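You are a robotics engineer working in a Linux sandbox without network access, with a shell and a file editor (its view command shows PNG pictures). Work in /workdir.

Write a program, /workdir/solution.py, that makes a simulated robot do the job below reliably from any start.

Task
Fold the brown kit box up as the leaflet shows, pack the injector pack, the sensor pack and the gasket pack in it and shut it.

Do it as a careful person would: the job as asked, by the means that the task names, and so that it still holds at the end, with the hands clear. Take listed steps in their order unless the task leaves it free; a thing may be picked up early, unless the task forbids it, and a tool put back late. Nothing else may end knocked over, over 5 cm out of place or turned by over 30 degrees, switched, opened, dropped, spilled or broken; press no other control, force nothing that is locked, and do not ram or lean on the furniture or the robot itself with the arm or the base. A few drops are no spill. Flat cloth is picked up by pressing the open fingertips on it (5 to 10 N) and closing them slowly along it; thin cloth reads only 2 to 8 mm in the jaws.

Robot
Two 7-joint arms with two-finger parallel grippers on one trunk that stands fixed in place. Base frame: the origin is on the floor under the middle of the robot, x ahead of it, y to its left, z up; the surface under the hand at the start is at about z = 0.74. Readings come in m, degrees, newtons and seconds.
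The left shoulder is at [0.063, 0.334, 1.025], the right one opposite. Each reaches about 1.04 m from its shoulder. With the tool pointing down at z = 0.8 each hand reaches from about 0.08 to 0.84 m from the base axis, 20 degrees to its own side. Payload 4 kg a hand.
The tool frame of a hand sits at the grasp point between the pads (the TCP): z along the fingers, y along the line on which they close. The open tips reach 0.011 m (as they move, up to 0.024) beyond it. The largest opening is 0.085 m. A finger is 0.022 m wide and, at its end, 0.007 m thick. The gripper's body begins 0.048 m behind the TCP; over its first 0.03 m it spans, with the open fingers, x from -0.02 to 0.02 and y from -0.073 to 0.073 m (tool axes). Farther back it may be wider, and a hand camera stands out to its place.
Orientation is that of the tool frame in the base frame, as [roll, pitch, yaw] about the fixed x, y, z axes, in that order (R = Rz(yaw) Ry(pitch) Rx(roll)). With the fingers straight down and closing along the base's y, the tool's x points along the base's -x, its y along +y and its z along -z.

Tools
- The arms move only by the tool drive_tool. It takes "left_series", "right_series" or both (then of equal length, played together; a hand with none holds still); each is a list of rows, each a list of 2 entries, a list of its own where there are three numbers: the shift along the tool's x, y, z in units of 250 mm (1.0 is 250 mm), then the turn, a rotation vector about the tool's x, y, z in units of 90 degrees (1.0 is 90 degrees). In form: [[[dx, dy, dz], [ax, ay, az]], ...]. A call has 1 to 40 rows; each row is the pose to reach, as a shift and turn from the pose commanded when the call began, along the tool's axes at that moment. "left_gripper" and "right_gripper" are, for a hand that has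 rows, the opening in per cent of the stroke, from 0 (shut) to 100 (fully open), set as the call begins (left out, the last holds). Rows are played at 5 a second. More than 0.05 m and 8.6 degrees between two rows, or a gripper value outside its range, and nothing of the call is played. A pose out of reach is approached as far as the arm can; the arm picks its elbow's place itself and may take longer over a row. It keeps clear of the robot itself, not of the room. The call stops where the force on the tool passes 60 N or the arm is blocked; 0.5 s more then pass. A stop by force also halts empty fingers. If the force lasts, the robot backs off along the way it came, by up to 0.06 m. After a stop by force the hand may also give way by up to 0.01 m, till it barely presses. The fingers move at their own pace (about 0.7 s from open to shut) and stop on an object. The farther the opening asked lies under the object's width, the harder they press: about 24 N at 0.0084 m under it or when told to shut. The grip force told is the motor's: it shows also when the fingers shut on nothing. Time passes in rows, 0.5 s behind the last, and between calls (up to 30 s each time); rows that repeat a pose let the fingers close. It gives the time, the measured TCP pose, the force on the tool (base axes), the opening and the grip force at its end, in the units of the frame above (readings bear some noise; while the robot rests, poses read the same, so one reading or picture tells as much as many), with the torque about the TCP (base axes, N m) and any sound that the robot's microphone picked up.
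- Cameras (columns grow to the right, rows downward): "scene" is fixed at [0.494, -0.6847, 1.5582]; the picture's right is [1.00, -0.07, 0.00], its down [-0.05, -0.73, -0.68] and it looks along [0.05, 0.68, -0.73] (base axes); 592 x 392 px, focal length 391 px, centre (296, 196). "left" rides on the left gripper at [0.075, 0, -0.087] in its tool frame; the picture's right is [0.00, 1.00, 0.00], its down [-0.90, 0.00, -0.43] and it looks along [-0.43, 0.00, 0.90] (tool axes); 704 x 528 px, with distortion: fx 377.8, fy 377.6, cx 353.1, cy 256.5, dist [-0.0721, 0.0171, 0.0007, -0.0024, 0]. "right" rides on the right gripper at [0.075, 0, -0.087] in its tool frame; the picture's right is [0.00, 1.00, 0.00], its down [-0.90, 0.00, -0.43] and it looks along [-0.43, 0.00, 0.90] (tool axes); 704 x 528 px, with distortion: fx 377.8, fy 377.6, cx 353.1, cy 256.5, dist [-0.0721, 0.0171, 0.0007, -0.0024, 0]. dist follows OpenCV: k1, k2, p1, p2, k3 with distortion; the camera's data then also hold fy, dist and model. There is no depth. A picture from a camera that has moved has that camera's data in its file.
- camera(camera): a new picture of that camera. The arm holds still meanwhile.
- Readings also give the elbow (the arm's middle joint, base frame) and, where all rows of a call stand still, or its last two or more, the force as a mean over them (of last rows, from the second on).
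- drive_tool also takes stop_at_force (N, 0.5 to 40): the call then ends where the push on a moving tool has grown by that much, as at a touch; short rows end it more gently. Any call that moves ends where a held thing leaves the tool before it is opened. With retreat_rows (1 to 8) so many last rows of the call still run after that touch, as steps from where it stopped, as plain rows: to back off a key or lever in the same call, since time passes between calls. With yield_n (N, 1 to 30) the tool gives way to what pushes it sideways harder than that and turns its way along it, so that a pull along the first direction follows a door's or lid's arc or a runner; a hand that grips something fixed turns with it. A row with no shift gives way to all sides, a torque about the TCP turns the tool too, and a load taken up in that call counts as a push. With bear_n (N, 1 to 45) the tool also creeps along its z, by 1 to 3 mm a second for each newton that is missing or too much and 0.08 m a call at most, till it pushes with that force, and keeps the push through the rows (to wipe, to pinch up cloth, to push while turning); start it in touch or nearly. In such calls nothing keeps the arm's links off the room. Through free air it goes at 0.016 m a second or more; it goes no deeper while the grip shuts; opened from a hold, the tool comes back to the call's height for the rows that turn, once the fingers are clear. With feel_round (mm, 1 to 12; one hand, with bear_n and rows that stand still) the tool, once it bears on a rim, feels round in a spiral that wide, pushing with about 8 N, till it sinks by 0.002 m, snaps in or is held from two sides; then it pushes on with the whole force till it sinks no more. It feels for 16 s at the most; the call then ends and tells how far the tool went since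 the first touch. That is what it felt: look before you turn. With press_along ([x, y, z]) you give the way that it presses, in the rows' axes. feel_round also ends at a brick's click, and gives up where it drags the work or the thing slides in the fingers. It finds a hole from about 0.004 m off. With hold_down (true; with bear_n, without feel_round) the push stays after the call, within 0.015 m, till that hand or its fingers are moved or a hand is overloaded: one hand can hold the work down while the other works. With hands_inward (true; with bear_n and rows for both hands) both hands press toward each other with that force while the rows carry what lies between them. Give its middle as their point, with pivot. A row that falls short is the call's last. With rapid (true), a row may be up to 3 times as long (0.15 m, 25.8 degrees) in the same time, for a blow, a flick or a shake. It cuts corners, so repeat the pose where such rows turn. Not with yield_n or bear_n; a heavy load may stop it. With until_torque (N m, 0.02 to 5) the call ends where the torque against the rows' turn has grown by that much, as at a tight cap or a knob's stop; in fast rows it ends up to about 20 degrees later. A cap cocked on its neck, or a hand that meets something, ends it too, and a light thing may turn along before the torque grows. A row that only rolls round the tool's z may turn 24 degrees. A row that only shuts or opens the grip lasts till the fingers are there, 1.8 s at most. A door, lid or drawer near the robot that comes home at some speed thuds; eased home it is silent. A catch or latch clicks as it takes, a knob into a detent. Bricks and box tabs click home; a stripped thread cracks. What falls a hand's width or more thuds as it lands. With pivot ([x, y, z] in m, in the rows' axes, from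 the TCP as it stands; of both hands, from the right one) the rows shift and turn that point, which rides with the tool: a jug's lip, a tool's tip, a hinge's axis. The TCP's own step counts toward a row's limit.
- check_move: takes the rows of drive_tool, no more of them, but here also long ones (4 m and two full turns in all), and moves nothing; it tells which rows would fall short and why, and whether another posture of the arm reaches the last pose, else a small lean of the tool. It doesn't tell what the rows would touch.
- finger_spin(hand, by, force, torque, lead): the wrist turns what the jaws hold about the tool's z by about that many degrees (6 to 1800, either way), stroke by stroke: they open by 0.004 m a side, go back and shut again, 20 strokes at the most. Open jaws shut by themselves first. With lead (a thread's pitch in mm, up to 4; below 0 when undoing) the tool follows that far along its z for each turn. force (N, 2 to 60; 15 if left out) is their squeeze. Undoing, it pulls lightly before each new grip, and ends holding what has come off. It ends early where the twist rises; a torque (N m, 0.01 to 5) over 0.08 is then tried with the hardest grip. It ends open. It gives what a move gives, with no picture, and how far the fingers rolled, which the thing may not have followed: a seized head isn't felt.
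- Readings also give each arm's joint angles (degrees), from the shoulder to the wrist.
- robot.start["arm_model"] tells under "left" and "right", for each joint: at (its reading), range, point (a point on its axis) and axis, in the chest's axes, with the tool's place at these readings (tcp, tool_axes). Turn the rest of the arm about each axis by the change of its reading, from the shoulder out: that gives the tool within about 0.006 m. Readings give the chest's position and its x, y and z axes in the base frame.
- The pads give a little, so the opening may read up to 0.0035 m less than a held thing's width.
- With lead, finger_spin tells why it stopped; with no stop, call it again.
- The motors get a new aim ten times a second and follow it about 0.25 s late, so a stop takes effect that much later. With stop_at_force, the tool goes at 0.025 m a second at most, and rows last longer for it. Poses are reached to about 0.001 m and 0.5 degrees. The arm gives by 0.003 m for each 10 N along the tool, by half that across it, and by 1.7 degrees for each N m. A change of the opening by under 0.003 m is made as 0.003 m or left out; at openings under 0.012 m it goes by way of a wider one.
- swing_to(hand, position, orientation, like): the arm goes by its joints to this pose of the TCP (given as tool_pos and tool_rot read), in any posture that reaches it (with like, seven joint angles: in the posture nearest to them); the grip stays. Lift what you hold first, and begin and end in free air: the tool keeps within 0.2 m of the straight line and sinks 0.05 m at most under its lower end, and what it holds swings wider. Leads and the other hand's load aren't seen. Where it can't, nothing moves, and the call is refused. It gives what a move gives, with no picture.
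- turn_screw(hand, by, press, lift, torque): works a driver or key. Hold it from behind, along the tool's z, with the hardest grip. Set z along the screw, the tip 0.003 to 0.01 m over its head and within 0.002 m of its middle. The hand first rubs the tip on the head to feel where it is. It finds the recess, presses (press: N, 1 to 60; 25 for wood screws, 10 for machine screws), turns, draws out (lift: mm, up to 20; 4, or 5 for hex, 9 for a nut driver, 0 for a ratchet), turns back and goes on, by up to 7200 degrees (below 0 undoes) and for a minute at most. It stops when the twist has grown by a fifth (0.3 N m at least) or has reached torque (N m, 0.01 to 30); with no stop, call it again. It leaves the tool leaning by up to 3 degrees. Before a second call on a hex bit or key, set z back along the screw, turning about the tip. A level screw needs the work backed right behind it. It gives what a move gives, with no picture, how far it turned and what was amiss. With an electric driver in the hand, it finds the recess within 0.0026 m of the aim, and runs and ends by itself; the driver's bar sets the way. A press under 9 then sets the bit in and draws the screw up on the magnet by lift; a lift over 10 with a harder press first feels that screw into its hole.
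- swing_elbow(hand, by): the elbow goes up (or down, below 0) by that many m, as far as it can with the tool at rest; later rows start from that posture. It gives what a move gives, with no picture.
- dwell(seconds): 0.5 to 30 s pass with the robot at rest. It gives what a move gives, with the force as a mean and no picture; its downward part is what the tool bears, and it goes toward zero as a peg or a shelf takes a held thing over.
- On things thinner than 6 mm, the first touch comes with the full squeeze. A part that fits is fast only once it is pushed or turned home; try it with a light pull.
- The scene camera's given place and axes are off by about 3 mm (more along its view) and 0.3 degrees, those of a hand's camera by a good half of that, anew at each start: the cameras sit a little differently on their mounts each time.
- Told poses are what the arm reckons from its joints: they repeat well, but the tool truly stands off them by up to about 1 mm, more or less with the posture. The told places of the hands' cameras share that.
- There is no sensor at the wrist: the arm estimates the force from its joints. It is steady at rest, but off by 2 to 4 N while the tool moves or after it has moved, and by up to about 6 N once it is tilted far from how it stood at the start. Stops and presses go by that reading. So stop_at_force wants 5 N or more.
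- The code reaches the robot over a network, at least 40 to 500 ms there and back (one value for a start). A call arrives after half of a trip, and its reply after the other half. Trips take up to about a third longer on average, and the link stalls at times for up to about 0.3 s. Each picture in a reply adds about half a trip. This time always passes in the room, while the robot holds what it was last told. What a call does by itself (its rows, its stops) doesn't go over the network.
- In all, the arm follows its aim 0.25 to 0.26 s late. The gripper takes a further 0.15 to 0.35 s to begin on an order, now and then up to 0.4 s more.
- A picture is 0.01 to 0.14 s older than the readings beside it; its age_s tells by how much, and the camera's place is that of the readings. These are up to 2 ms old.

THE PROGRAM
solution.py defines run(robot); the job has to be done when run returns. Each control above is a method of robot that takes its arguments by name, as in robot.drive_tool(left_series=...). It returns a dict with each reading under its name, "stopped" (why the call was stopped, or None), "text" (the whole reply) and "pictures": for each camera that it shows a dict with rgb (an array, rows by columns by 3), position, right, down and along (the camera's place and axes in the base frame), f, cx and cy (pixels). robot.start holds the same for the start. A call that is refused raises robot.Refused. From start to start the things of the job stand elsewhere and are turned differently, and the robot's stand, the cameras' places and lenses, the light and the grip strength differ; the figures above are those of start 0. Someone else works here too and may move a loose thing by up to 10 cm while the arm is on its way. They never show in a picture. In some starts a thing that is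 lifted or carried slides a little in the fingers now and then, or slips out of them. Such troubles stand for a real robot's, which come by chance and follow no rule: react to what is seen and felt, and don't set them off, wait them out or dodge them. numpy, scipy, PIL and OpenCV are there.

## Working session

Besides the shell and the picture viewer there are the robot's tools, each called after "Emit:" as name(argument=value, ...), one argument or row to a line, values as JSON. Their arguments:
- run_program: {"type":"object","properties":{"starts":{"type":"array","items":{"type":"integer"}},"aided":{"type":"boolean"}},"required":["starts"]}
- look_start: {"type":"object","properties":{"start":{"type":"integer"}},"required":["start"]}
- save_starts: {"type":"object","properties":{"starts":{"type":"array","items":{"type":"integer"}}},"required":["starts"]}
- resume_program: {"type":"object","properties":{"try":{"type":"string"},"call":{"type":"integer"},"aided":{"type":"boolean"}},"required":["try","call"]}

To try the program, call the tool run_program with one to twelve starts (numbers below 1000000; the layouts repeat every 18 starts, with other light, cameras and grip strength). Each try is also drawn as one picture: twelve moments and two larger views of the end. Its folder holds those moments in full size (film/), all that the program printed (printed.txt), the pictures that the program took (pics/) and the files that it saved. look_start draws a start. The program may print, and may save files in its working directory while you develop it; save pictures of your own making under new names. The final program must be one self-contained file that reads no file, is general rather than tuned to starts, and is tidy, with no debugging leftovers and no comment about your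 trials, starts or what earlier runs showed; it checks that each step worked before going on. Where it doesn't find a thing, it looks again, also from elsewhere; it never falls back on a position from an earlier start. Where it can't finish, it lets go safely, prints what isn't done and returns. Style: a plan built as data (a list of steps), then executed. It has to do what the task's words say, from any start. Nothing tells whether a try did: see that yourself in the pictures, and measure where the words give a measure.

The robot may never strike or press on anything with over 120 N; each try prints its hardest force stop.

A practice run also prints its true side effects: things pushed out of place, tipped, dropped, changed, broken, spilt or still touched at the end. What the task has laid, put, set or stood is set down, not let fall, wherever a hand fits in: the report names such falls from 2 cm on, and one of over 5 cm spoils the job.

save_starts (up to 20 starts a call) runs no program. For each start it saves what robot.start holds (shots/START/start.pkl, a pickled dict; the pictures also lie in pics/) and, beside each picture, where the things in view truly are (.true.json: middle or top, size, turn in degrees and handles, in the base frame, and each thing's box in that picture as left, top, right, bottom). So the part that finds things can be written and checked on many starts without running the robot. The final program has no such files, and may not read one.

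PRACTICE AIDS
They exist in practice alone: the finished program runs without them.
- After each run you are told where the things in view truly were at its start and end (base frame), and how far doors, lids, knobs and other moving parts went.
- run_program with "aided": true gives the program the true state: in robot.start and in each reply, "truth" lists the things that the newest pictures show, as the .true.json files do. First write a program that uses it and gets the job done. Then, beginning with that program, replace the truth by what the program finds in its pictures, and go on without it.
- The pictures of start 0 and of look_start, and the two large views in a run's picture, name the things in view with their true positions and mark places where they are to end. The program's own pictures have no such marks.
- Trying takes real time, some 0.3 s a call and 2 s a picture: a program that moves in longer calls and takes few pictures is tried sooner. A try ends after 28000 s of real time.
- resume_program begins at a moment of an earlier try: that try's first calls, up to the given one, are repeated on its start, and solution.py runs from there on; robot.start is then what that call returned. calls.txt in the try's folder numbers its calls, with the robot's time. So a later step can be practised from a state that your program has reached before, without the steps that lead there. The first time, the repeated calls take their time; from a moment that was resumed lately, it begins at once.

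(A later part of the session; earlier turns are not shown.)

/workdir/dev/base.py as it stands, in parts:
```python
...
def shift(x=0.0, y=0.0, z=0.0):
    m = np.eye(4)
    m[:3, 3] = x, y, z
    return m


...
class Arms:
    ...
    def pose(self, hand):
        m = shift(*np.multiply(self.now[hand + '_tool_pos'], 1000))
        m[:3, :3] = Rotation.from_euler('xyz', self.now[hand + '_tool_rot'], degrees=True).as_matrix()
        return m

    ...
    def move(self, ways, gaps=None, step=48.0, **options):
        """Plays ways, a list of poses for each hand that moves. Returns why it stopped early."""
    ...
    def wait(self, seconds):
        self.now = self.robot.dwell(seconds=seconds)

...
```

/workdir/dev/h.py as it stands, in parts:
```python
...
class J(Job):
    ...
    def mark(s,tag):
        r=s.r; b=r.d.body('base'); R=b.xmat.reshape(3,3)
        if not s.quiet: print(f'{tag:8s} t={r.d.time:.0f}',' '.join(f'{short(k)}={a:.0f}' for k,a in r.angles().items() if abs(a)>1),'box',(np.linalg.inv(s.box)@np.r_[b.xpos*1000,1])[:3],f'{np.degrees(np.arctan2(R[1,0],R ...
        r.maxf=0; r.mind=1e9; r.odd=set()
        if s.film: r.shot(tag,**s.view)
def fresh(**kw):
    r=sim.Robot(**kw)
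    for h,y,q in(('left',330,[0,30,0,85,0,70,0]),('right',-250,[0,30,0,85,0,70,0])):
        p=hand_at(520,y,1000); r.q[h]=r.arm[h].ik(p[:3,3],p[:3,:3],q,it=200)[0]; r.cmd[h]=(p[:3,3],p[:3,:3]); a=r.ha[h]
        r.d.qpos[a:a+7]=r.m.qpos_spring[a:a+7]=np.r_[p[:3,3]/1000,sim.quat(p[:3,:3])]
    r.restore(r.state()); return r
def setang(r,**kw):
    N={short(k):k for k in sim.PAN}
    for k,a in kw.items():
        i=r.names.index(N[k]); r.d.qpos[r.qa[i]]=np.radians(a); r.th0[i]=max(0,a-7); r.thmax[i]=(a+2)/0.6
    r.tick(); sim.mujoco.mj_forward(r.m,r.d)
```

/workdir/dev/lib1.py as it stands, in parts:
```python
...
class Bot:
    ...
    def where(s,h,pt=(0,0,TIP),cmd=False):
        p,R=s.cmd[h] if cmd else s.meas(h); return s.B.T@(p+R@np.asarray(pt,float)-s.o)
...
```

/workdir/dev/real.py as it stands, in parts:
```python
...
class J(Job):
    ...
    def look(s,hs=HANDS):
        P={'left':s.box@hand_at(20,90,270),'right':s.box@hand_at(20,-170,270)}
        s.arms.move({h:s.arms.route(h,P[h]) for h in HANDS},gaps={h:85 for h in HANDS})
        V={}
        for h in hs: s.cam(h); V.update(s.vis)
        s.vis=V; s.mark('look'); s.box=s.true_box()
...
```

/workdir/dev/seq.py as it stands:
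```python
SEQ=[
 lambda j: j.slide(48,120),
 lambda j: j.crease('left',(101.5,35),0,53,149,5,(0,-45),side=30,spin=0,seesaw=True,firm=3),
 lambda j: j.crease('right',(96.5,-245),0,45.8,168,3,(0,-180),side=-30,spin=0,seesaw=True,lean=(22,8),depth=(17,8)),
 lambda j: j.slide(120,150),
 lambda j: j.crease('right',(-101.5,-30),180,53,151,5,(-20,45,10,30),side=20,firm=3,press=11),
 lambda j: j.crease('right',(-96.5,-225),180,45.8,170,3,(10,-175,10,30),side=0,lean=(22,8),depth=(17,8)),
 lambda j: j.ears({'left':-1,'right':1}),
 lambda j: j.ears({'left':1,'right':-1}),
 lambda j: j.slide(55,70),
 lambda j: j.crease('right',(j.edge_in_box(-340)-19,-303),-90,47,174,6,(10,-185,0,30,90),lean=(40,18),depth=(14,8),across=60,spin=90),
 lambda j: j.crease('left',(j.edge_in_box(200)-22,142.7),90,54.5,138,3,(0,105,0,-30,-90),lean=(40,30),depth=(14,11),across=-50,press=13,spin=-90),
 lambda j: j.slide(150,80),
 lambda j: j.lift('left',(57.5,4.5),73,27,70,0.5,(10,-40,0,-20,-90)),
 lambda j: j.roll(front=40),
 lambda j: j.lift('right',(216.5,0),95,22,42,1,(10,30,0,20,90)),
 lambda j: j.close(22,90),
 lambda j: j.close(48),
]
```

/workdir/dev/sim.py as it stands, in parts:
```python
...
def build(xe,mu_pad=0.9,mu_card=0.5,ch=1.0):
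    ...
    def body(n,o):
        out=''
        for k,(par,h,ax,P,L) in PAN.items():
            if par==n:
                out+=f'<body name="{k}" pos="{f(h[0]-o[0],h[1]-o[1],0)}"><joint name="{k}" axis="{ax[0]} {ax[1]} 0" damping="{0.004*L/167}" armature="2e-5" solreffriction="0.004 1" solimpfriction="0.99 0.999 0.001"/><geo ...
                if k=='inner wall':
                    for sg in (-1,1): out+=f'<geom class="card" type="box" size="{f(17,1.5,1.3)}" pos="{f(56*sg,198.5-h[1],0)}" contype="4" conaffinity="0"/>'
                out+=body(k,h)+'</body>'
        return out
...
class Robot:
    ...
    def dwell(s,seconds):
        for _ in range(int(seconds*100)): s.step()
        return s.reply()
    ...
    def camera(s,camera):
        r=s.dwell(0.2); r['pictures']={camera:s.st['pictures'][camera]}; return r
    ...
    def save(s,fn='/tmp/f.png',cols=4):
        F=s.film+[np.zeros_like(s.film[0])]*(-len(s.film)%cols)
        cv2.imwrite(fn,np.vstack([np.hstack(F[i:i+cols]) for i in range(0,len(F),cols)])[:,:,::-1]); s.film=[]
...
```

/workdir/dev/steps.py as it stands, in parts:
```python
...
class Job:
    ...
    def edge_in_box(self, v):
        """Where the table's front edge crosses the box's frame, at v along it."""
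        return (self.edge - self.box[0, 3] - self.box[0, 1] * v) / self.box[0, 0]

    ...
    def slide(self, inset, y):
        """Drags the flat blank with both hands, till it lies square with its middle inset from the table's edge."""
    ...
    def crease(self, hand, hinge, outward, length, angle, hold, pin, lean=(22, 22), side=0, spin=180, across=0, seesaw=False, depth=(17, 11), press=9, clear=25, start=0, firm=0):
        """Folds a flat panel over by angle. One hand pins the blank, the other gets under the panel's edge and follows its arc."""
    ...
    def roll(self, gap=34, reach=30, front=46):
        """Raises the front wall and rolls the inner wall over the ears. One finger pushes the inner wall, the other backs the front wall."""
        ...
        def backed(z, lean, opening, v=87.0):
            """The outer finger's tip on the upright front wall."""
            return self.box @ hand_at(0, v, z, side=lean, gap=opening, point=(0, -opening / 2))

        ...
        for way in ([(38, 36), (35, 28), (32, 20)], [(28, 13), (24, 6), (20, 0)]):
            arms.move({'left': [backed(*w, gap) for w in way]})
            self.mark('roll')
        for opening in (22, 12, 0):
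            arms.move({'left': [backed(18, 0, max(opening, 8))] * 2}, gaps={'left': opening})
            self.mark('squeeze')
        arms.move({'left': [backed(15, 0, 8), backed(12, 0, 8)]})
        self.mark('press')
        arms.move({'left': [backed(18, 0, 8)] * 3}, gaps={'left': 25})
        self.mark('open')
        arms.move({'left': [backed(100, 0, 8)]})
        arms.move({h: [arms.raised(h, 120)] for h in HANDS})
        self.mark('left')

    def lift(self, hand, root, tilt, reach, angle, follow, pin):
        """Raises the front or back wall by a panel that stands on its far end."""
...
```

Emit:
run_program(
  starts=[10],
  aided=true,
)

```text
start 10: the program ran to its end; ended at 231 s after 89 calls; force stops 0; side effects: none; picture: runs/019_start10/film.png
truly, at the start (base frame, m): brown kit box middle [0.569, 0.06, 0.741], turned -177.0 degrees; injector pack middle [0.703, 0.377, 0.753], turned 29.0 degrees; brown kit box inside top [0.569, 0.058, 0.743], turned -177.0 degrees; sensor pack middle [0.554, 0.41, 0.753], turned -2.0 degrees; gasket pack middle [0.678, -0.412, 0.75], turned -141.0 degrees; brown kit box inner wall middle [0.56, 0.232, 0.741], turned to -0.0 degrees (shut 90.0, open 0.0); brown kit box wall top middle [0.562, 0.203, 0.741], turned to -0.0 degrees (shut 90.0, open 0.0); brown kit box front wall middle [0.563, 0.173, 0.741], turned to -0.0 degrees (shut 90.0, open 0.0); brown kit box right front ear middle [0.435, 0.166, 0.741], turned to -0.0 degrees (shut 90.0, open 0.0); brown kit box right lid wing middle [0.462, -0.17, 0.741], turned to 0.0 degrees (shut 90.0, open 0.0); brown kit box right back ear middle [0.446, -0.059, 0.741], turned to 0.0 degrees (shut 90.0, open 0.0); brown kit box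 left front ear middle [0.691, 0.179, 0.741], turned to -0.0 degrees (shut 90.0, open 0.0); brown kit box lid middle [0.58, -0.161, 0.741], turned to 0.0 degrees (shut 90.0, open 0.0); brown kit box back wall middle [0.574, -0.053, 0.741], turned to -0.0 degrees (shut 90.0, open 0.0); brown kit box lid flap middle [0.585, -0.264, 0.741], turned to 0.0 degrees (shut 90.0, open 0.0); brown kit box right side middle [0.441, 0.054, 0.741], turned to 0.0 degrees (shut 90.0, open 0.0)
truly, at the end (base frame, m): brown kit box middle [0.408, 0.068, 0.742], turned -179.0 degrees; injector pack middle [0.703, 0.377, 0.753], turned 29.0 degrees; brown kit box inside top [0.408, 0.066, 0.743], turned -179.0 degrees; sensor pack middle [0.554, 0.41, 0.753], turned -2.0 degrees; gasket pack middle [0.678, -0.412, 0.75], turned -141.0 degrees; brown kit box inner wall middle [0.407, 0.218, 0.773], turned to 1.4 degrees (shut 90.0, open 0.0); brown kit box left front ear middle [0.48, 0.153, 0.769], turned to 87.5 degrees (shut 90.0, open 0.0); brown kit box right front ear middle [0.335, 0.152, 0.769], turned to 87.0 degrees (shut 90.0, open 0.0); brown kit box left back ear middle [0.482, -0.016, 0.769], turned to 87.1 degrees (shut 90.0, open 0.0); brown kit box left lid wing middle [0.505, -0.156, 0.762], turned to 96.1 degrees (shut 90.0, open 0.0); brown kit box left side middle [0.51, 0.069, 0.768], turned to 88.6 degrees (shut 90.0, open 0.0); brown kit box right back ear middle [0.336, -0.018, 0.769], turned to 86.9 degrees (shut 90.0, open 0.0); brown kit box front wall middle [0.407, 0.181, 0.741], turned to 0.0 degrees (shut 90.0, open 0.0); brown kit box wall top middle [0.407, 0.209, 0.745], turned to 69.8 degrees (shut 90.0, open 0.0); brown kit box lid middle [0.41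, -0.154, 0.741], turned to 0.0 degrees (shut 90.0, open 0.0); brown kit box back wall middle [0.409, -0.046, 0.742], turned to -0.0 degrees (shut 90.0, open 0.0)
truly, parts that move: brown kit box inner wall turns from 90 (shut) to 0 (open) degrees: -0 at the start, -0 to 10.1 on the way, 1.4 at the end; brown kit box wall top turns from 90 (shut) to 0 (open) degrees: -0 at the start, -0 to 124.8 on the way, 69.8 at the end; brown kit box front wall turns from 90 (shut) to 0 (open) degrees: -0 at the start, -0 to 0.2 on the way, 0 at the end; brown kit box right front ear turns from 90 (shut) to 0 (open) degrees: -0 at the start, -54.3 to 151.9 on the way, 87 at the end; brown kit box right lid wing turns from 90 (shut) to 0 (open) degrees: 0 at the start, 0 to 163.7 on the way, 93.4 at the end; brown kit box right back ear turns from 90 (shut) to 0 (open) degrees: 0 at the start, -54.2 to 151.8 on the way, 86.9 at the end; brown kit box left front ear turns from 90 (shut) to 0 (open) degrees: -0 at the start, -45.8 to 153 on the way, 87.5 at the end; brown kit box lid turns from 90 (shut) to 0 (open) degrees: 0 at the start, 0 to 0.1 on the way, 0 at the end
   t=106 LBE=-25 LFE=-23 LS=89 RBE=-26 RFE=-26 RS=89 box [3. 0.] 1.4 tilt 0
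look   t=110 LBE=-25 LFE=-23 LLW=96 LS=89 RBE=-26 RFE=-26 box [3. 0.] 1.0 tilt 0
== step 5
set    t=115 LBE=-25 LFE=-23 LLW=96 LS=89 RBE=-26 RS=89 box [ 0. -0.] 0.4 tilt 0 l[-4  3 11] r[1 1 0]
folded t=120 LBE=-25 LFE=-23 LLW=96 LS=89 RBE=-26 RLW=163 RS=89 box [ 1. -1.] 1.8 tilt 0 l[ 1  0 11] r[1 1 5]
left   t=126 LBE=-25 LFE=-23 LLW=96 LS=89 RBE=-26 RLW=94 RS=89 box [-2.  0.] 1.5 tilt 0
look   t=130 LBE=-25 LFE=-23 LLW=96 LS=89 RBE=-26 RFE=-26 RLW=94 box [-2.  0.] 1.0 tilt 0
== step 6
over   t=135 LBE=-25 LFE=-23 LLW=96 LS=89 RFE=-26 RS=89 box [-0.  0.] 0.5 tilt 0 l[-1  0  1] r[ 1 -1  0]
shut   t=136 LBE=-20 LLW=96 LS=89 RBE=-26 RFE=-20 RS=89 box [-0.  0.] -0.3 tilt 0 l[-1  0  0] r[ 2 -1  1]
gaps 2.8 2.8
folded t=142 LBE=152 LFE=-23 LLW=96 LS=88 RBE=-26 RFE=152 RS=88 box [1. 1.] -1.4 tilt 0 l[ 4  3 -2] r[-2 -5  2]
left   t=150 LBE=88 LFE=-23 LLW=96 LS=88 RFE=87 RS=88 box [-0.  0.] -0.3 tilt 0
look   t=153 LBE=88 LFE=-23 LLW=96 LS=88 RFE=87 RLW=93 box [-0.  0.] 0.0 tilt 0
== step 7
over   t=158 LBE=88 LFE=-23 LS=88 RBE=-26 RLW=93 RS=88 box [-0.  0.] -0.3 tilt 0 l[ 0  3 -1] r[-1 -1  0]
shut   t=160 LBE=87 LFE=-20 LS=89 RBE=-20 RLW=93 RS=89 box [0. 1.] -0.0 tilt 0 l[ 1  3 -1] r[-2 -2  0]
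gaps 3.2 3.2
folded t=165 LBE=87 LFE=153 LS=88 RBE=152 RFE=87 RLW=93 RS=88 box [1. 1.] 1.7 tilt 0 l[-4  1  1] r[ 5 -3  1]
left   t=173 LBE=87 LFE=88 LS=89 RBE=87 RFE=87 RLW=93 RS=89 box [-1.  0.] -0.0 tilt 0
look   t=176 LBE=87 LFE=88 LLW=96 LS=89 RBE=87 RFE=87 RLW=93 box [-1.  0.] 0.0 tilt 0
== step 8
look   t=185 LBE=87 LFE=88 LLW=96 LS=89 RBE=87 RFE=87 RLW=93 box [ 1. -2.] 0.0 tilt 0
== step 9
set    t=191 LBE=87 LFE=88 LLW=96 LS=89 RBE=87 RFE=87 RLW=93 RS=89 box [ 0. -1.] 0.3 tilt 0 l[-3  6 18] r[ 0  0 -2]
folded t=196 LBE=87 LFE=88 LLW=96 LS=89 LF=172 RBE=87 RFE=87 RLW=93 RS=89 box [ 0. -1.] 0.6 tilt 0 l[-2  6 17] r[ 0 -4  8]
left   t=206 LBE=87 LFE=88 LLW=96 LS=89 LF=102 RBE=87 RFE=87 RLW=93 RS=89 box [0. 0.] 0.6 tilt 0
look   t=210 LBE=87 LFE=88 LLW=96 LS=89 RBE=87 RFE=87 RLW=93 box [0. 0.] 1.0 tilt 0
== step 10
set    t=216 LBE=87 LFE=88 LS=89 RBE=87 RFE=87 RS=89 box [0. 0.] -0.5 tilt 0 l[ 0  0 -1] r[-3 -5 23]
folded t=220 IW=10 LBE=87 LFE=88 LS=89 RBE=87 RFE=87 RS=89 WT=124 box [0. 0.] -0.5 tilt 0 l[0 3 4] r[-3 -5 23]
left   t=226 IW=1 LBE=87 LFE=88 LS=89 RBE=87 RFE=87 RS=89 WT=70 box [0. 0.] -0.4 tilt 0
look   t=231 IW=1 LBE=87 LFE=88 LLW=96 LS=89 RBE=87 RFE=87 WT=70 box [0. 0.] 0.0 tilt 0
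```

```bash
cd /workdir; head -42 runs/019_start10/printed.txt | cut -c1-150; tail -12 runs/019_start10/calls.txt | cut -c1-150
```

```text
left [-4.1, 22.2, -6.0, 83.1, 2.5, 75.0, -2.3] 8.7
right [9.7, 22.9, 0.1, 81.7, -0.2, 75.5, -9.4] 17.1
look   t=19  box [0. 0.] 0.0 tilt 0
== step 0
look   t=29  box [15. -3.] -2.0 tilt 0
== step 1
set    t=37 LS=42 box [-1.  1.] 1.4 tilt 0 l[ 8  2 -2] r[-5  0 24]
folded t=40 LBE=-5 LFE=-5 LS=138 box [-1.  1.] 1.4 tilt 0 l[8 0 6] r[-5  0 24]
lag [-4.   0.7 -6.3]
firm   t=41 LBE=-17 LFE=-17 LS=143 box [-1.  1.] 1.4 tilt 0 l[10  0 12] r[-5  0 24]
lag [-1.5  0.6 -3.4]
firm   t=42 LBE=-27 LFE=-27 LS=147 box [-1.  1.] 1.4 tilt 0 l[ 9  0 14] r[-5  0 24]
lag [ 0.   0.3 -1.3]
firm   t=43 LBE=-36 LFE=-36 LS=149 box [-1.  1.] 1.4 tilt 0 l[ 8 -1 14] r[-5  0 24]
  ! stopped in row 10 (right hand): the held thing left the tool; the commanded pose is now the measured one
left   t=52 LBE=-25 LFE=-23 LS=89 box [-0.  0.] 1.4 tilt 0
look   t=56 LBE=-25 LFE=-23 LS=89 box [-0.  0.] 1.0 tilt 0
== step 2
set    t=64 LBE=-25 LLW=46 LS=89 box [ 2. -1.] -1.0 tilt 0 l[-4  2 23] r[ 6  0 -1]
folded t=68 LBE=-25 LLW=168 LS=89 box [ 2. -1.] -1.0 tilt 0 l[-3  1 22] r[4 0 2]
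  ! stopped in row 10 (left hand): the held thing left the tool; the commanded pose is now the measured one
left   t=75 LBE=-25 LLW=96 LS=89 box [ 3.  -0.9] -1.0 tilt 0
look   t=79 LBE=-25 LFE=-23 LLW=96 LS=89 box [ 3.  -0.9] -1.0 tilt 0
== step 3
look   t=88 LBE=-25 LFE=-23 LLW=96 LS=89 box [-1.  1.] 0.0 tilt 0
== step 4
set    t=92 LBE=-25 LFE=-23 LS=89 box [0. 0.] 0.5 tilt 0 l[-3  4 19] r[ 2  0 -1]
folded t=97 LFE=-23 LS=89 RBE=-8 RFE=-8 RS=140 box [3. 0.] 1.4 tilt 0 l[ 0  3 18] r[-8  0  8]
lag [ 3.7 -0.6 -4.9]
firm   t=98 LFE=-23 LS=89 RBE=-20 RFE=-20 RS=144 box [3. 0.] 1.4 tilt 0 l[ 1  3 18] r[-10  -1  12]
lag [ 1.7 -0.3 -2.2]
firm   t=98 LFE=-23 LS=89 RBE=-29 RFE=-29 RS=148 box [3. 0.] 1.4 tilt 0 l[ 1  3 18] r[-10  -1  13]
lag [-0.  -0.4 -0.4]
left   t=106 LBE=-25 LFE=-23 LS=89 RBE=-26 RFE=-26 RS=89 box [3. 0.] 1.4 tilt 0
look   t=110 LBE=-25 LFE=-23 LLW=96 LS=89 RBE=-26 RFE=-26 box [3. 0.] 1.0 tilt 0
== step 5
set    t=115 LBE=-25 LFE=-23 LLW=96 LS=89 RBE=-26 RS=89 box [ 0. -0.] 0.4 tilt 0 l[-4  3 11] r[1 1 0]
folded t=120 LBE=-25 LFE=-23 LLW=96 LS=89 RBE=-26 RLW=163 RS=89 box [ 1. -1.] 1.8 tilt 0 l[ 1  0 11] r[1 1 5]
left   t=126 LBE=-25 LFE=-23 LLW=96 LS=89 RBE=-26 RLW=94 RS=89 box [-2.  0.] 1.5 tilt 0
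look   t=130 LBE=-25 LFE=-23 LLW=96 LS=89 RBE=-26 RFE=-26 RLW=94 box [-2.  0.] 1.0 tilt 0
== step 6
over   t=135 LBE=-25 LFE=-23 LLW=96 LS=89 RFE=-26 RS=89 box [-0.  0.] 0.5 tilt 0 l[-1  0  1] r[ 1 -1  0]
78 202.9 s dwell
79 205.5 s drive_tool
80 210.0 s drive_tool
81 210.1 s camera
82 210.2 s camera
83 215.7 s drive_tool
84 220.1 s drive_tool
85 223.7 s dwell
86 226.3 s drive_tool
87 230.9 s drive_tool
88 231.0 s camera
89 231.2 s camera
```

View /workdir/runs/019_start10/film.png

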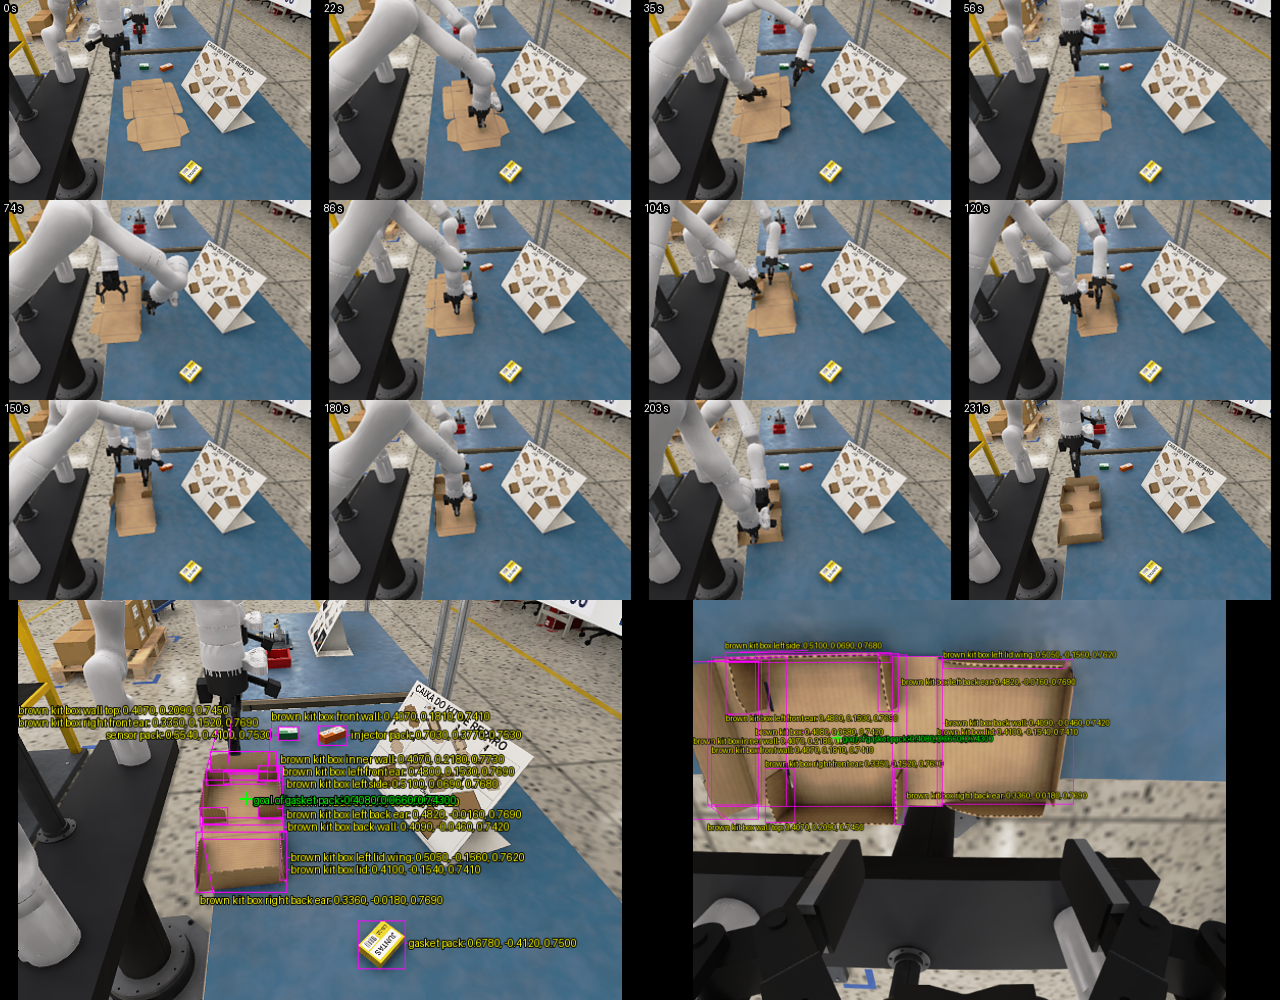

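```bash
cd /workdir; cat dev/base.py dev/steps.py dev/real.py dev/seq.py - > solution.py <<'E'
def run(robot):
    robot.start.update(robot.dwell(seconds=0.5)); robot.start['truth']=robot.camera(camera='right')['truth']
    j=J(robot,352)
    for i,f in list(enumerate(SEQ))[11:14]:
        print('== step',i); f(j); j.look()
E
```

```text
(no output)
```

Emit:
resume_program(
  try="019_start10",
  call=87,
  aided=true,
)

```text
start 10: the program ran to its end; ended at 286 s after 33 calls; force stops 0; side effects: none; picture: runs/020_start10/film.png
truly, at the start (base frame, m): brown kit box middle [0.569, 0.06, 0.741], turned -177.0 degrees; injector pack middle [0.703, 0.377, 0.753], turned 29.0 degrees; brown kit box inside top [0.569, 0.058, 0.743], turned -177.0 degrees; sensor pack middle [0.554, 0.41, 0.753], turned -2.0 degrees; gasket pack middle [0.678, -0.412, 0.75], turned -141.0 degrees; brown kit box inner wall middle [0.56, 0.232, 0.741], turned to -0.0 degrees (shut 90.0, open 0.0); brown kit box wall top middle [0.562, 0.203, 0.741], turned to -0.0 degrees (shut 90.0, open 0.0); brown kit box front wall middle [0.563, 0.173, 0.741], turned to -0.0 degrees (shut 90.0, open 0.0); brown kit box right front ear middle [0.435, 0.166, 0.741], turned to -0.0 degrees (shut 90.0, open 0.0); brown kit box right lid wing middle [0.462, -0.17, 0.741], turned to 0.0 degrees (shut 90.0, open 0.0); brown kit box right back ear middle [0.446, -0.059, 0.741], turned to 0.0 degrees (shut 90.0, open 0.0); brown kit box left front ear middle [0.691, 0.179, 0.741], turned to -0.0 degrees (shut 90.0, open 0.0); brown kit box lid middle [0.58, -0.161, 0.741], turned to 0.0 degrees (shut 90.0, open 0.0); brown kit box back wall middle [0.574, -0.053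, 0.741], turned to -0.0 degrees (shut 90.0, open 0.0); brown kit box lid flap middle [0.585, -0.264, 0.741], turned to 0.0 degrees (shut 90.0, open 0.0); brown kit box right side middle [0.441, 0.054, 0.741], turned to 0.0 degrees (shut 90.0, open 0.0)
truly, at the end (base frame, m): brown kit box middle [0.5, 0.081, 0.742], turned -179.0 degrees; injector pack middle [0.703, 0.377, 0.753], turned 29.0 degrees; brown kit box inside top [0.5, 0.079, 0.743], turned -179.0 degrees; sensor pack middle [0.554, 0.41, 0.753], turned -2.0 degrees; gasket pack middle [0.678, -0.412, 0.75], turned -141.0 degrees; brown kit box inner wall middle [0.498, 0.173, 0.8], turned to 32.2 degrees (shut 90.0, open 0.0); brown kit box wall top middle [0.497, 0.199, 0.786], turned to 71.0 degrees (shut 90.0, open 0.0); brown kit box left front ear middle [0.57, 0.167, 0.768], turned to 87.7 degrees (shut 90.0, open 0.0); brown kit box front wall middle [0.498, 0.184, 0.762], turned to 51.4 degrees (shut 90.0, open 0.0); brown kit box right front ear middle [0.426, 0.164, 0.768], turned to 87.3 degrees (shut 90.0, open 0.0); brown kit box left back ear middle [0.574, -0.002, 0.768], turned to 87.0 degrees (shut 90.0, open 0.0); brown kit box left lid wing middle [0.599, -0.142, 0.762], turned to 96.1 degrees (shut 90.0, open 0.0); brown kit box right back ear middle [0.429, -0.005, 0.768], turned to 86.8 degrees (shut 90.0, open 0.0); brown kit box left side middle [0.601, 0.083, 0.768], turned to 89.9 degrees (shut 90.0, open 0.0); brown kit box lid middle [0.505, -0.14, 0.742], turned to -0.0 degrees (shut 90.0, open 0.0); brown kit box back wall middle [0.502, -0.032, 0.742], turned to 0.0 degrees (shut 90.0, open 0.0)
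truly, parts that move: brown kit box inner wall turns from 90 (shut) to 0 (open) degrees: -0 at the start, -3.5 to 60.7 on the way, 32.2 at the end; brown kit box wall top turns from 90 (shut) to 0 (open) degrees: -0 at the start, -0 to 124.8 on the way, 71 at the end; brown kit box front wall turns from 90 (shut) to 0 (open) degrees: -0 at the start, -0 to 90.7 on the way, 51.4 at the end; brown kit box right front ear turns from 90 (shut) to 0 (open) degrees: -0 at the start, -54.3 to 151.9 on the way, 87.3 at the end; brown kit box right lid wing turns from 90 (shut) to 0 (open) degrees: 0 at the start, 0 to 163.7 on the way, 93.4 at the end; brown kit box right back ear turns from 90 (shut) to 0 (open) degrees: 0 at the start, -54.2 to 151.8 on the way, 86.8 at the end; brown kit box left front ear turns from 90 (shut) to 0 (open) degrees: -0 at the start, -45.8 to 153 on the way, 87.7 at the end; brown kit box lid turns from 90 (shut) to 0 (open) degrees: 0 at the start, 0 to 0.1 on the way, -0 at the end
== step 11
look   t=241 IW=1 LBE=87 LFE=87 LLW=96 LS=89 RBE=87 RFE=87 WT=70 box [-5. -1.] 1.0 tilt 0
== step 12
over   t=246 IW=1 LBE=87 LFE=87 LS=89 RBE=87 RFE=87 RS=89 WT=70 box [ 1. -0.] -0.2 tilt 0 l[0 2 0] r[-3 -3 13]
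lifted t=250 FW=66 IW=-4 LBE=87 LFE=88 LS=89 RBE=87 RFE=88 RS=88 WT=47 box [2. 2.] -0.2 tilt 0 l[ 0  4 -1] r[-2 -1 13]
left   t=258 FW=34 LBE=87 LFE=88 LS=88 RBE=87 RFE=87 RS=88 WT=56 box [1. 1.] -0.2 tilt 0
look   t=262 FW=34 LBE=87 LFE=88 LLW=96 LS=88 RBE=87 RFE=87 WT=56 box [1. 1.] 0.0 tilt 0
== step 13
set    t=267 FW=34 LBE=87 LFE=88 LS=88 RBE=87 RFE=87 RS=88 WT=56 box [1. 1.] -0.2 tilt 0 l[0 2 1] r[-3 -1 17]
raise  t=269 FW=49 IW=2 LBE=87 LFE=88 LS=88 RBE=87 RFE=87 RS=88 WT=86 box [1. 1.] -0.2 tilt 0 l[-1  3 -1] r[-3 -1 17]
raise  t=270 FW=84 LBE=87 LFE=89 LS=89 RBE=87 RFE=89 RS=89 WT=83 box [1. 1.] -0.2 tilt 0 l[1 5 5] r[-3 -1 17]
roll   t=272 FW=90 IW=10 LBE=87 LFE=92 LS=90 RBE=87 RFE=92 RS=90 WT=97 box [1. 1.] -0.2 tilt 0 l[-4  8 10] r[-3 -1 17]
roll   t=273 FW=91 IW=53 LBE=87 LFE=92 LS=90 RBE=87 RFE=92 RS=90 WT=97 box [ 2. -1.] -0.2 tilt 0 l[ 0 13 12] r[-3 -3 16]
squeeze t=274 FW=91 IW=60 LBE=87 LFE=92 LS=90 RBE=87 RFE=92 RS=90 WT=97 box [ 2. -1.] -0.2 tilt 0 l[ 0  9 10] r[-3 -3 16]
squeeze t=275 FW=91 IW=60 LBE=87 LFE=92 LS=90 RBE=87 RFE=92 RS=90 WT=97 box [ 2. -1.] -0.2 tilt 0 l[2 2 6] r[-3 -3 16]
squeeze t=276 FW=90 IW=60 LBE=87 LFE=91 LS=90 RBE=87 RFE=91 RS=90 WT=97 box [ 2. -1.] -0.2 tilt 0 l[ 1 -1  6] r[-3 -3 16]
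press  t=277 FW=90 IW=60 LBE=87 LFE=90 LS=90 RBE=87 RFE=90 RS=90 WT=97 box [ 2. -1.] -0.2 tilt 0 l[-2  0 15] r[-3 -3 16]
open   t=278 FW=90 IW=61 LBE=87 LFE=90 LS=90 RBE=87 RFE=90 RS=90 WT=97 box [ 2. -1.] -0.2 tilt 0 l[ 1 -1  3] r[-3 -3 16]
  ! stopped in row 2 (left hand): the held thing left the tool; the commanded pose is now the measured one
left   t=282 FW=51 IW=32 LBE=87 LFE=88 LS=90 RBE=87 RFE=87 RS=90 WT=71 box [2. 1.] 0.1 tilt 0
look   t=286 FW=51 IW=32 LBE=87 LFE=88 LLW=96 LS=90 RBE=87 RFE=87 WT=71 box [2. 1.] 0.0 tilt 0
```

```bash
cd /workdir; python - <<'E'
s=open('dev/sim.py').read()
s=s.replace('''pos="{f(56*sg,198.5-h[1],0)}" contype="4" conaffinity="0"/>''','''pos="{f(56*sg,199-h[1],0)}"/>''')
s=s.replace('''<geom name="base" class="card" type="box" size="{f(101.5,86.5,1.3)}"/>{body("base",(0,0))}</body>\'''','''{floor}{body("base",(0,0))}</body>\'''')
s=s.replace("    box=f'<body name=\"base\"","""    floor=''.join(f'<geom name="base{i}" class="card" type="box" size="{f((b-a)/2,(d-c)/2,1.3)}" pos="{f((a+b)/2,(c+d)/2,0)}"/>' for i,(a,b,c,d) in enumerate([(-101.5,101.5,-86.5,77.5),(-101.5,101.5,82.3,86.5),(-38,38,77.5,82.3),(74,101.5,77.5,82.3),(-101.5,-74,77.5,82.3)]))
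    box=f'<body name=\"base\"""")
s=s.replace('armature="2e-5" solreffriction="0.004 1" solimpfriction="0.99 0.999 0.001"','armature="1e-4"')
s=s.replace('<geom solref="0.004 1" solimp="0.95 0.99 0.001"/>','<geom solref="0.004 1" solimp="0.99 0.999 0.0005"/>')
old=s[s.index("        dm=np.clip"):s.index("        for h in s.arm:\n            s.gnow")]
new='''        dm=np.clip((s.thmax-12)/15,0,1); k=s.L*np.where(s.thmax<12,0.02,np.maximum(0.003,0.24/np.maximum(s.thmax,1)*(1-dm)+0.003*dm*1.0))
        t0=np.maximum(s.th0,np.where(th>12,(0.53+s.keep)*th-13,-99)); c=(0.6+s.keep)*th-11
        t0=np.where((c>t0)&(th-t0>20)&(th>12),t0+(c-t0)*0.01/3,t0); t0=np.minimum(t0,th+32); s.th0=t0
        s.ths=np.clip(s.ths,th-1.5,th+1.5); kf=s.L*0.027*(0.1+0.9*dm)/1.5
        m.jnt_stiffness[s.jid]=(k+kf)*57.3; m.qpos_spring[s.qa]=np.radians((k*t0+kf*s.ths)/(k+kf))
'''
s=s.replace(old,new).replace("s.thmax=np.zeros(14);","s.thmax=np.zeros(14); s.ths=np.zeros(14);").replace("('th0','thmax',","('th0','ths','thmax',")
open('dev/sim.py','w').write(s)
s=open('dev/h.py').read()
s=s.replace("r.th0[i]=max(0,a-7);","r.th0[i]=max(0,a-8); r.ths[i]=a+1.3;")
open('dev/h.py','w').write(s)
s=open('dev/steps.py').read()
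old=s[s.index("        arms.move({'left': [backed(15, 0, 8)"):s.index("        arms.move({'left': [backed(18, 0, 8)] * 3}")]
new='''        for z in (12, 6, 0):
            arms.move({'left': [backed(z + 3, 0, 8), backed(z, 0, 8)]})
            self.mark('press')
        arms.wait(5)
        arms.move({'left': [shift(z=-2) @ arms.pose('left')] * 2})
'''
s=s.replace(old,new).replace("arms.move({'left': [backed(18, 0, 8)] * 3}, gaps={'left': 25})","arms.move({}, gaps={'left': 25})")
open('dev/steps.py','w').write(s)
E
cat > /tmp/a4.py <<'E'
exec(open('/workdir/dev/h.py').read())
import sys
for pv,ang in ((133,72),(130,72),(136,72)):
    print('----',pv,ang)
    r=fresh(x=407,y=70,yaw=0,xe=352); side=89; ear=87
    setang(r,LS=side,RS=side,LFE=ear,RFE=ear,LBE=ear,RBE=ear,LLW=95,RLW=95,LF=102)
    j=J(r); j.view=dict(eye=(-380,300,260),at=(0,90,40)); j.film=pv==133
    j.crease('left',(j.edge_in_box(200)-22,145.8),90,51.7,ang,4,(25,pv,0,0,-90),lean=(40,40),depth=(14,11),across=-20,press=13,spin=-90)
    j.film=False; j.slide(150,80); j.look(); j.film=pv==133
    j.lift('left',(59.3,0),42,27,70,0.8,(10,-40,0,-20,-90)); j.look()
    j.roll(front=38)
    if j.film: r.save(cols=5)
E
python /tmp/a4.py | cut -c1-220 | sed 's/LBE=[0-9]* RBE=[0-9]* //; s/LF=[0-9]* LLW=[0-9]* RLW=[0-9]*//'
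```

```text
---- 133 72
set      t=4 LS=89 RS=89 LFE=87 RFE=87  box [ 0.  -0.   1.3] -0.0 F [0. 0. 0.] [ 0.   0.1 26.1] max 26 d 71 
folded   t=7 LS=89 RS=89 LFE=87 RFE=87 WT=4 IW=64  box [ 1.  -0.9  1.4] 0.4 F [-1.6  3.5 -1.6] [ 0.  -1.3 26.3] max 11 d 25 
left     t=14 LS=89 RS=89 LFE=87 RFE=87 IW=35  box [ 1.4 -1.1  1.3] 0.4 F [0. 0. 0.] [0. 0. 0.] max 28 d 32 
over     t=24 LS=89 RS=89 LFE=87 RFE=87 IW=35  box [-0.   0.   1.3] 0.0 F [0. 0. 0.] [-0.   0.  13.3] max 48 d -13 
lifted   t=28 LS=89 RS=89 LFE=88 RFE=88 FW=67 IW=30  box [-0.  -0.   1.7] 0.0 F [ 0.   3.6 -1.8] [-0.  -0.2 13. ] max 7 d 65 
left     t=34 LS=89 RS=89 LFE=87 RFE=87 FW=35 IW=31  box [-0.  -0.1  1.3] 0.0 F [0. 0. 0.] [0. 0. 0.] max 4 d 65 
set      t=36 LS=89 RS=89 LFE=87 RFE=87 FW=33 IW=30  box [-0.   0.   1.3] -0.0 F [-0.  -0.   0.1] [-0.  -0.  17.1] max 17 d 151 
raise    t=38 LS=89 RS=89 LFE=87 RFE=87 FW=56 WT=1 IW=31  box [-0.  -0.   1.3] 0.0 F [0. 6. 5.] [ 0.   0.1 17.1] max 15 d 145 
raise    t=39 LS=89 RS=89 LFE=89 RFE=89 FW=81 WT=-4 IW=17  box [-0.  -0.1  1.3] 0.0 F [ 0.   8.7 11.8] [ 0.  -0.1 17.1] max 19 d 116 {'link~inner wall'}
roll     t=40 LS=89 RS=89 LFE=89 RFE=89 FW=79 IW=43  box [-0.  -0.1  1.3] 0.0 F [ 0.  10.1 25.1] [ 0.  -0.2 17.1] max 47 d 87 {'link~inner wall'}
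roll     t=41 LS=89 RS=89 LFE=89 RFE=89 FW=84 WT=7 IW=62  box [-0.  -0.2  1.3] 0.0 F [-0.   5.  35.4] [-0.  -0.2 17.1] max 48 d 55 {'link~inner wall'}
squeeze  t=42 LS=89 RS=89 LFE=89 RFE=89 FW=76 WT=7 IW=69  box [-0.  -0.2  1.3] 0.0 F [-0.   7.7 34.2] [-0.  -0.2 17.1] max 36 d 61 {'link~inner wall'}
squeeze  t=43 LS=89 RS=89 LFE=88 RFE=88 FW=69 WT=8 IW=75  box [-0.  -0.3  1.3] 0.0 F [-0.   9.4 29.5] [-0.  -0.2 17.1] max 35 d 66 {'link~inner wall'}
squeeze  t=44 LS=89 RS=89 LFE=88 RFE=88 FW=67 WT=8 IW=78  box [-0.  -0.3  1.3] 0.0 F [-0.   9.8 27.5] [-0.  -0.3 17.1] max 31 d 68 {'link~inner wall'}
press    t=45 LS=89 RS=89 LFE=88 RFE=88 FW=62 WT=8 IW=83  box [-0.  -0.4  1.3] 0.0 F [ 0.  15.9 34.5] [-0.  -0.3 17.1] max 39 d 68 {'link~inner wall'}
press    t=46 LS=89 RS=89 LFE=87 RFE=87 FW=57 WT=8 IW=90  box [-0.  -0.5  1.3] 0.0 F [ 0.1 21.4 37.9] [-0.  -0.3 17.1] max 44 d 69 {'link~inner wall'}
press    t=47 LS=89 RS=89 LFE=87 RFE=87 FW=56 WT=9 IW=98  box [-0.  -0.6  1.3] 0.0 F [ 0.  21.2 36.2] [-0.  -0.4 17.1] max 44 d 70 {'link~inner wall'}
open     t=54 LS=89 RS=89 LFE=87 RFE=87 FW=56 WT=8 IW=99  box [-0.1 -0.9  1.3] 0.0 F [-0.1  0.7  5.3] [-0.  -0.7 17.1] max 32 d 82 {'link~inner wall'}
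left     t=56 LS=89 RS=89 LFE=87 RFE=87 FW=60 WT=2 IW=54 BW=4 L=2  box [-0.1 -9.8 34.4] -0.0 F [ 0.   0.1 -0.2] [0. 0. 0.] max 29 d 67 {'link~inner wall'}
---- 130 72
set      t=4 LS=89 RS=89 LFE=87 RFE=87  box [-0.  -0.   1.4] 0.0 F [0. 0. 0.] [ 0.   0.1 26.1] max 26 d 74 
folded   t=7 LS=89 RS=89 LFE=87 RFE=87 WT=56 IW=7  box [ 0.7 -0.5  1.3] 0.3 F [-1.4  3.8 -0.6] [-0.  -2.6 26.8] max 9 d 27 
left     t=14 LS=89 RS=89 LFE=87 RFE=87 WT=30  box [ 1.6 -0.8  1.3] 0.5 F [0. 0. 0.] [0. 0. 0.] max 32 d 34 
over     t=24 LS=89 RS=89 LFE=87 RFE=87 WT=30  box [-0.   0.   1.3] -0.0 F [0. 0. 0.] [-0.   0.  13.3] max 54 d -12 
lifted   t=28 LS=89 RS=89 LFE=88 RFE=88 FW=64 WT=34 BW=1  box [0.  0.3 2.6] -0.0 F [ 0.   2.5 -2.4] [-0.   0.1 14.6] max 10 d 65 
left     t=34 LS=89 RS=89 LFE=87 RFE=87 FW=33 WT=31  box [-0.   0.2  1.3] -0.0 F [0. 0. 0.] [0. 0. 0.] max 5 d 65 
set      t=36 LS=89 RS=89 LFE=87 RFE=87 FW=31 WT=30  box [-0.   0.   1.3] -0.0 F [ 0.  -0.   0.1] [-0.  -0.  17.1] max 17 d 151 
raise    t=38 LS=89 RS=89 LFE=87 RFE=87 FW=53 WT=32  box [-0.  -0.   1.3] 0.0 F [0.  5.3 4.1] [ 0.  -0.1 17.1] max 13 d 145 
raise    t=39 LS=89 RS=89 LFE=89 RFE=89 FW=82 WT=12 IW=-2  box [-0.  -0.1  1.3] 0.0 F [ 0.   8.1 12.9] [ 0.  -0.1 17.1] max 42 d 116 {'link~inner wall'}
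roll     t=40 LS=89 RS=89 LFE=89 RFE=89 FW=80 WT=34 IW=3  box [-0.  -0.1  1.3] 0.0 F [-0.   8.9 29.4] [-0.  -0.1 17.1] max 31 d 87 {'link~inner wall'}
roll     t=41 LS=89 RS=89 LFE=89 RFE=89 FW=80 WT=58 IW=7  box [-0.  -0.1  1.3] 0.0 F [-0.   7.9 39.2] [-0.  -0.1 17.1] max 57 d 55 {'link~inner wall'}
squeeze  t=42 LS=89 RS=89 LFE=88 RFE=88 FW=70 WT=68 IW=8  box [-0.  -0.2  1.3] 0.0 F [-0.  11.8 35.8] [-0.  -0.2 17.1] max 40 d 61 {'link~inner wall'}
squeeze  t=43 LS=89 RS=89 LFE=88 RFE=88 FW=63 WT=75 IW=9  box [-0.  -0.3  1.3] 0.0 F [-0.  13.  29.6] [-0.  -0.2 17.1] max 37 d 66 {'link~inner wall'}
squeeze  t=44 LS=89 RS=89 LFE=88 RFE=88 FW=61 WT=78 IW=9  box [-0.  -0.4  1.3] 0.0 F [-0.  12.9 27. ] [-0.  -0.2 17.1] max 32 d 68 {'link~inner wall'}
press    t=45 LS=89 RS=89 LFE=87 RFE=87 FW=54 WT=85 IW=9  box [-0.  -0.5  1.3] 0.0 F [-0.  19.7 31.3] [-0.  -0.3 17.1] max 38 d 68 {'link~inner wall'}
press    t=46 LS=89 RS=89 LFE=87 RFE=87 FW=45 WT=94 IW=10  box [ 0.  -1.9  1.3] 0.0 F [-0.  25.9 31.2] [ 0.  -1.4 17.1] max 44 d 69 {'link~inner wall'}
   ! force at row 1
press    t=47 LS=89 RS=89 LFE=87 RFE=87 FW=44 WT=96 IW=9  box [ 0.  -3.5  1.3] 0.0 F [-0.  -0.4  3.2] [0. 0. 0.] max 79 d 70 
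open     t=54 LS=89 RS=89 LFE=87 RFE=87 FW=43 WT=97 IW=8  box [ 0.  -1.2  1.3] 0.0 F [-0.   1.2  5.4] [0.  0.  0.1] max 6 d 87 {'link~inner wall'}
left     t=56 LS=89 RS=89 LFE=87 RFE=87 FW=57 WT=56 IW=3 BW=5 L=2  box [ 0.  -8.4 34.5] 0.0 F [ 0.   0.1 -0.2] [0. 0. 0.] max 7 d 69 {'link~inner wall'}
---- 136 72
set      t=4 LS=89 RS=89 LFE=87 RFE=87  box [-0.   0.   1.4] -0.0 F [0. 0. 0.] [ 0.   0.  26.1] max 26 d 69 
folded   t=7 LS=89 RS=89 LFE=87 RFE=87 WT=4 IW=63  box [ 1.4 -1.2  1.4] 0.5 F [-2.1  4.  -2.7] [ 0.1 -3.8 26.4] max 10 d 23 
left     t=14 LS=89 RS=89 LFE=87 RFE=87 IW=34  box [ 1.6 -1.9  1.3] 0.6 F [0. 0. 0.] [0. 0. 0.] max 28 d 30 
over     t=24 LS=89 RS=89 LFE=87 RFE=87 IW=34  box [-0.   0.   1.3] 0.0 F [0. 0. 0.] [-0.   0.  13.3] max 54 d -15 
lifted   t=28 LS=89 RS=89 LFE=88 RFE=88 FW=67 IW=30  box [-0.   0.   1.7] 0.0 F [-0.   3.6 -1.7] [-0.  -0.  12.8] max 6 d 65 
left     t=34 LS=89 RS=89 LFE=87 RFE=87 FW=35 IW=30  box [-0.  -0.   1.3] 0.0 F [0. 0. 0.] [0. 0. 0.] max 4 d 65 
set      t=36 LS=89 RS=89 LFE=87 RFE=87 FW=33 IW=30  box [-0.   0.   1.3] -0.0 F [ 0.  -0.   0.1] [-0.  -0.  17.1] max 17 d 151 
raise    t=38 LS=89 RS=89 LFE=87 RFE=87 FW=56 WT=1 IW=31  box [-0.  -0.   1.3] 0.0 F [-0.  6.  5.] [ 0.  -0.1 17.1] max 15 d 145 
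raise    t=39 LS=89 RS=89 LFE=89 RFE=89 FW=81 WT=-4 IW=16  box [-0.  -0.1  1.3] 0.0 F [-0.   8.6 12.4] [ 0.  -0.2 17.1] max 24 d 116 {'link~inner wall'}
roll     t=40 LS=89 RS=89 LFE=89 RFE=89 FW=79 WT=1 IW=42  box [-0.  -0.1  1.3] 0.0 F [-0.  10.  25.7] [ 0.  -0.2 17.1] max 45 d 87 {'link~inner wall'}
roll     t=41 LS=89 RS=89 LFE=89 RFE=89 FW=83 WT=7 IW=62  box [-0.  -0.1  1.3] 0.0 F [-0.   5.  35.4] [ 0.  -0.2 17.1] max 37 d 55 {'link~inner wall'}
squeeze  t=42 LS=89 RS=89 LFE=89 RFE=89 FW=75 WT=7 IW=70  box [-0.  -0.2  1.3] 0.0 F [-0.1  7.8 34.3] [-0.  -0.2 17.1] max 36 d 61 {'link~inner wall'}
squeeze  t=43 LS=89 RS=89 LFE=88 RFE=88 FW=69 WT=8 IW=76  box [-0.  -0.2  1.3] 0.0 F [-0.1  9.5 29.6] [-0.  -0.2 17.1] max 35 d 66 {'link~inner wall'}
squeeze  t=44 LS=89 RS=89 LFE=88 RFE=88 FW=67 WT=8 IW=78  box [-0.  -0.3  1.3] 0.0 F [-0.1  9.9 27.7] [-0.  -0.3 17.1] max 31 d 68 {'link~inner wall'}
press    t=45 LS=89 RS=89 LFE=88 RFE=88 FW=62 WT=8 IW=83  box [-0.  -0.4  1.3] 0.0 F [-0.1 16.1 34.7] [-0.  -0.3 17.1] max 39 d 68 {'link~inner wall'}
press    t=46 LS=89 RS=89 LFE=87 RFE=87 FW=56 WT=8 IW=90  box [-0.1 -0.5  1.3] 0.0 F [-0.1 22.  38.1] [-0.  -0.3 17.2] max 44 d 69 {'link~inner wall'}
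press    t=47 LS=89 RS=89 LFE=87 RFE=87 FW=54 WT=9 IW=98  box [-0.1 -0.5  1.3] 0.0 F [-0.1 23.1 37.4] [-0.  -0.4 17.1] max 45 d 70 {'link~inner wall'}
open     t=54 LS=89 RS=89 LFE=87 RFE=87 FW=54 WT=8 IW=99  box [-0.1 -1.   1.3] 0.0 F [-0.1  0.7  5.3] [-0.  -0.7 17.1] max 34 d 83 {'link~inner wall'}
left     t=56 LS=89 RS=89 LFE=87 RFE=87 FW=43 IW=47  box [ -0.1 -19.4   1.3] 0.0 F [0. 0. 0.] [0. 0. 0.] max 11 d 67 {'link~inner wall'}
```

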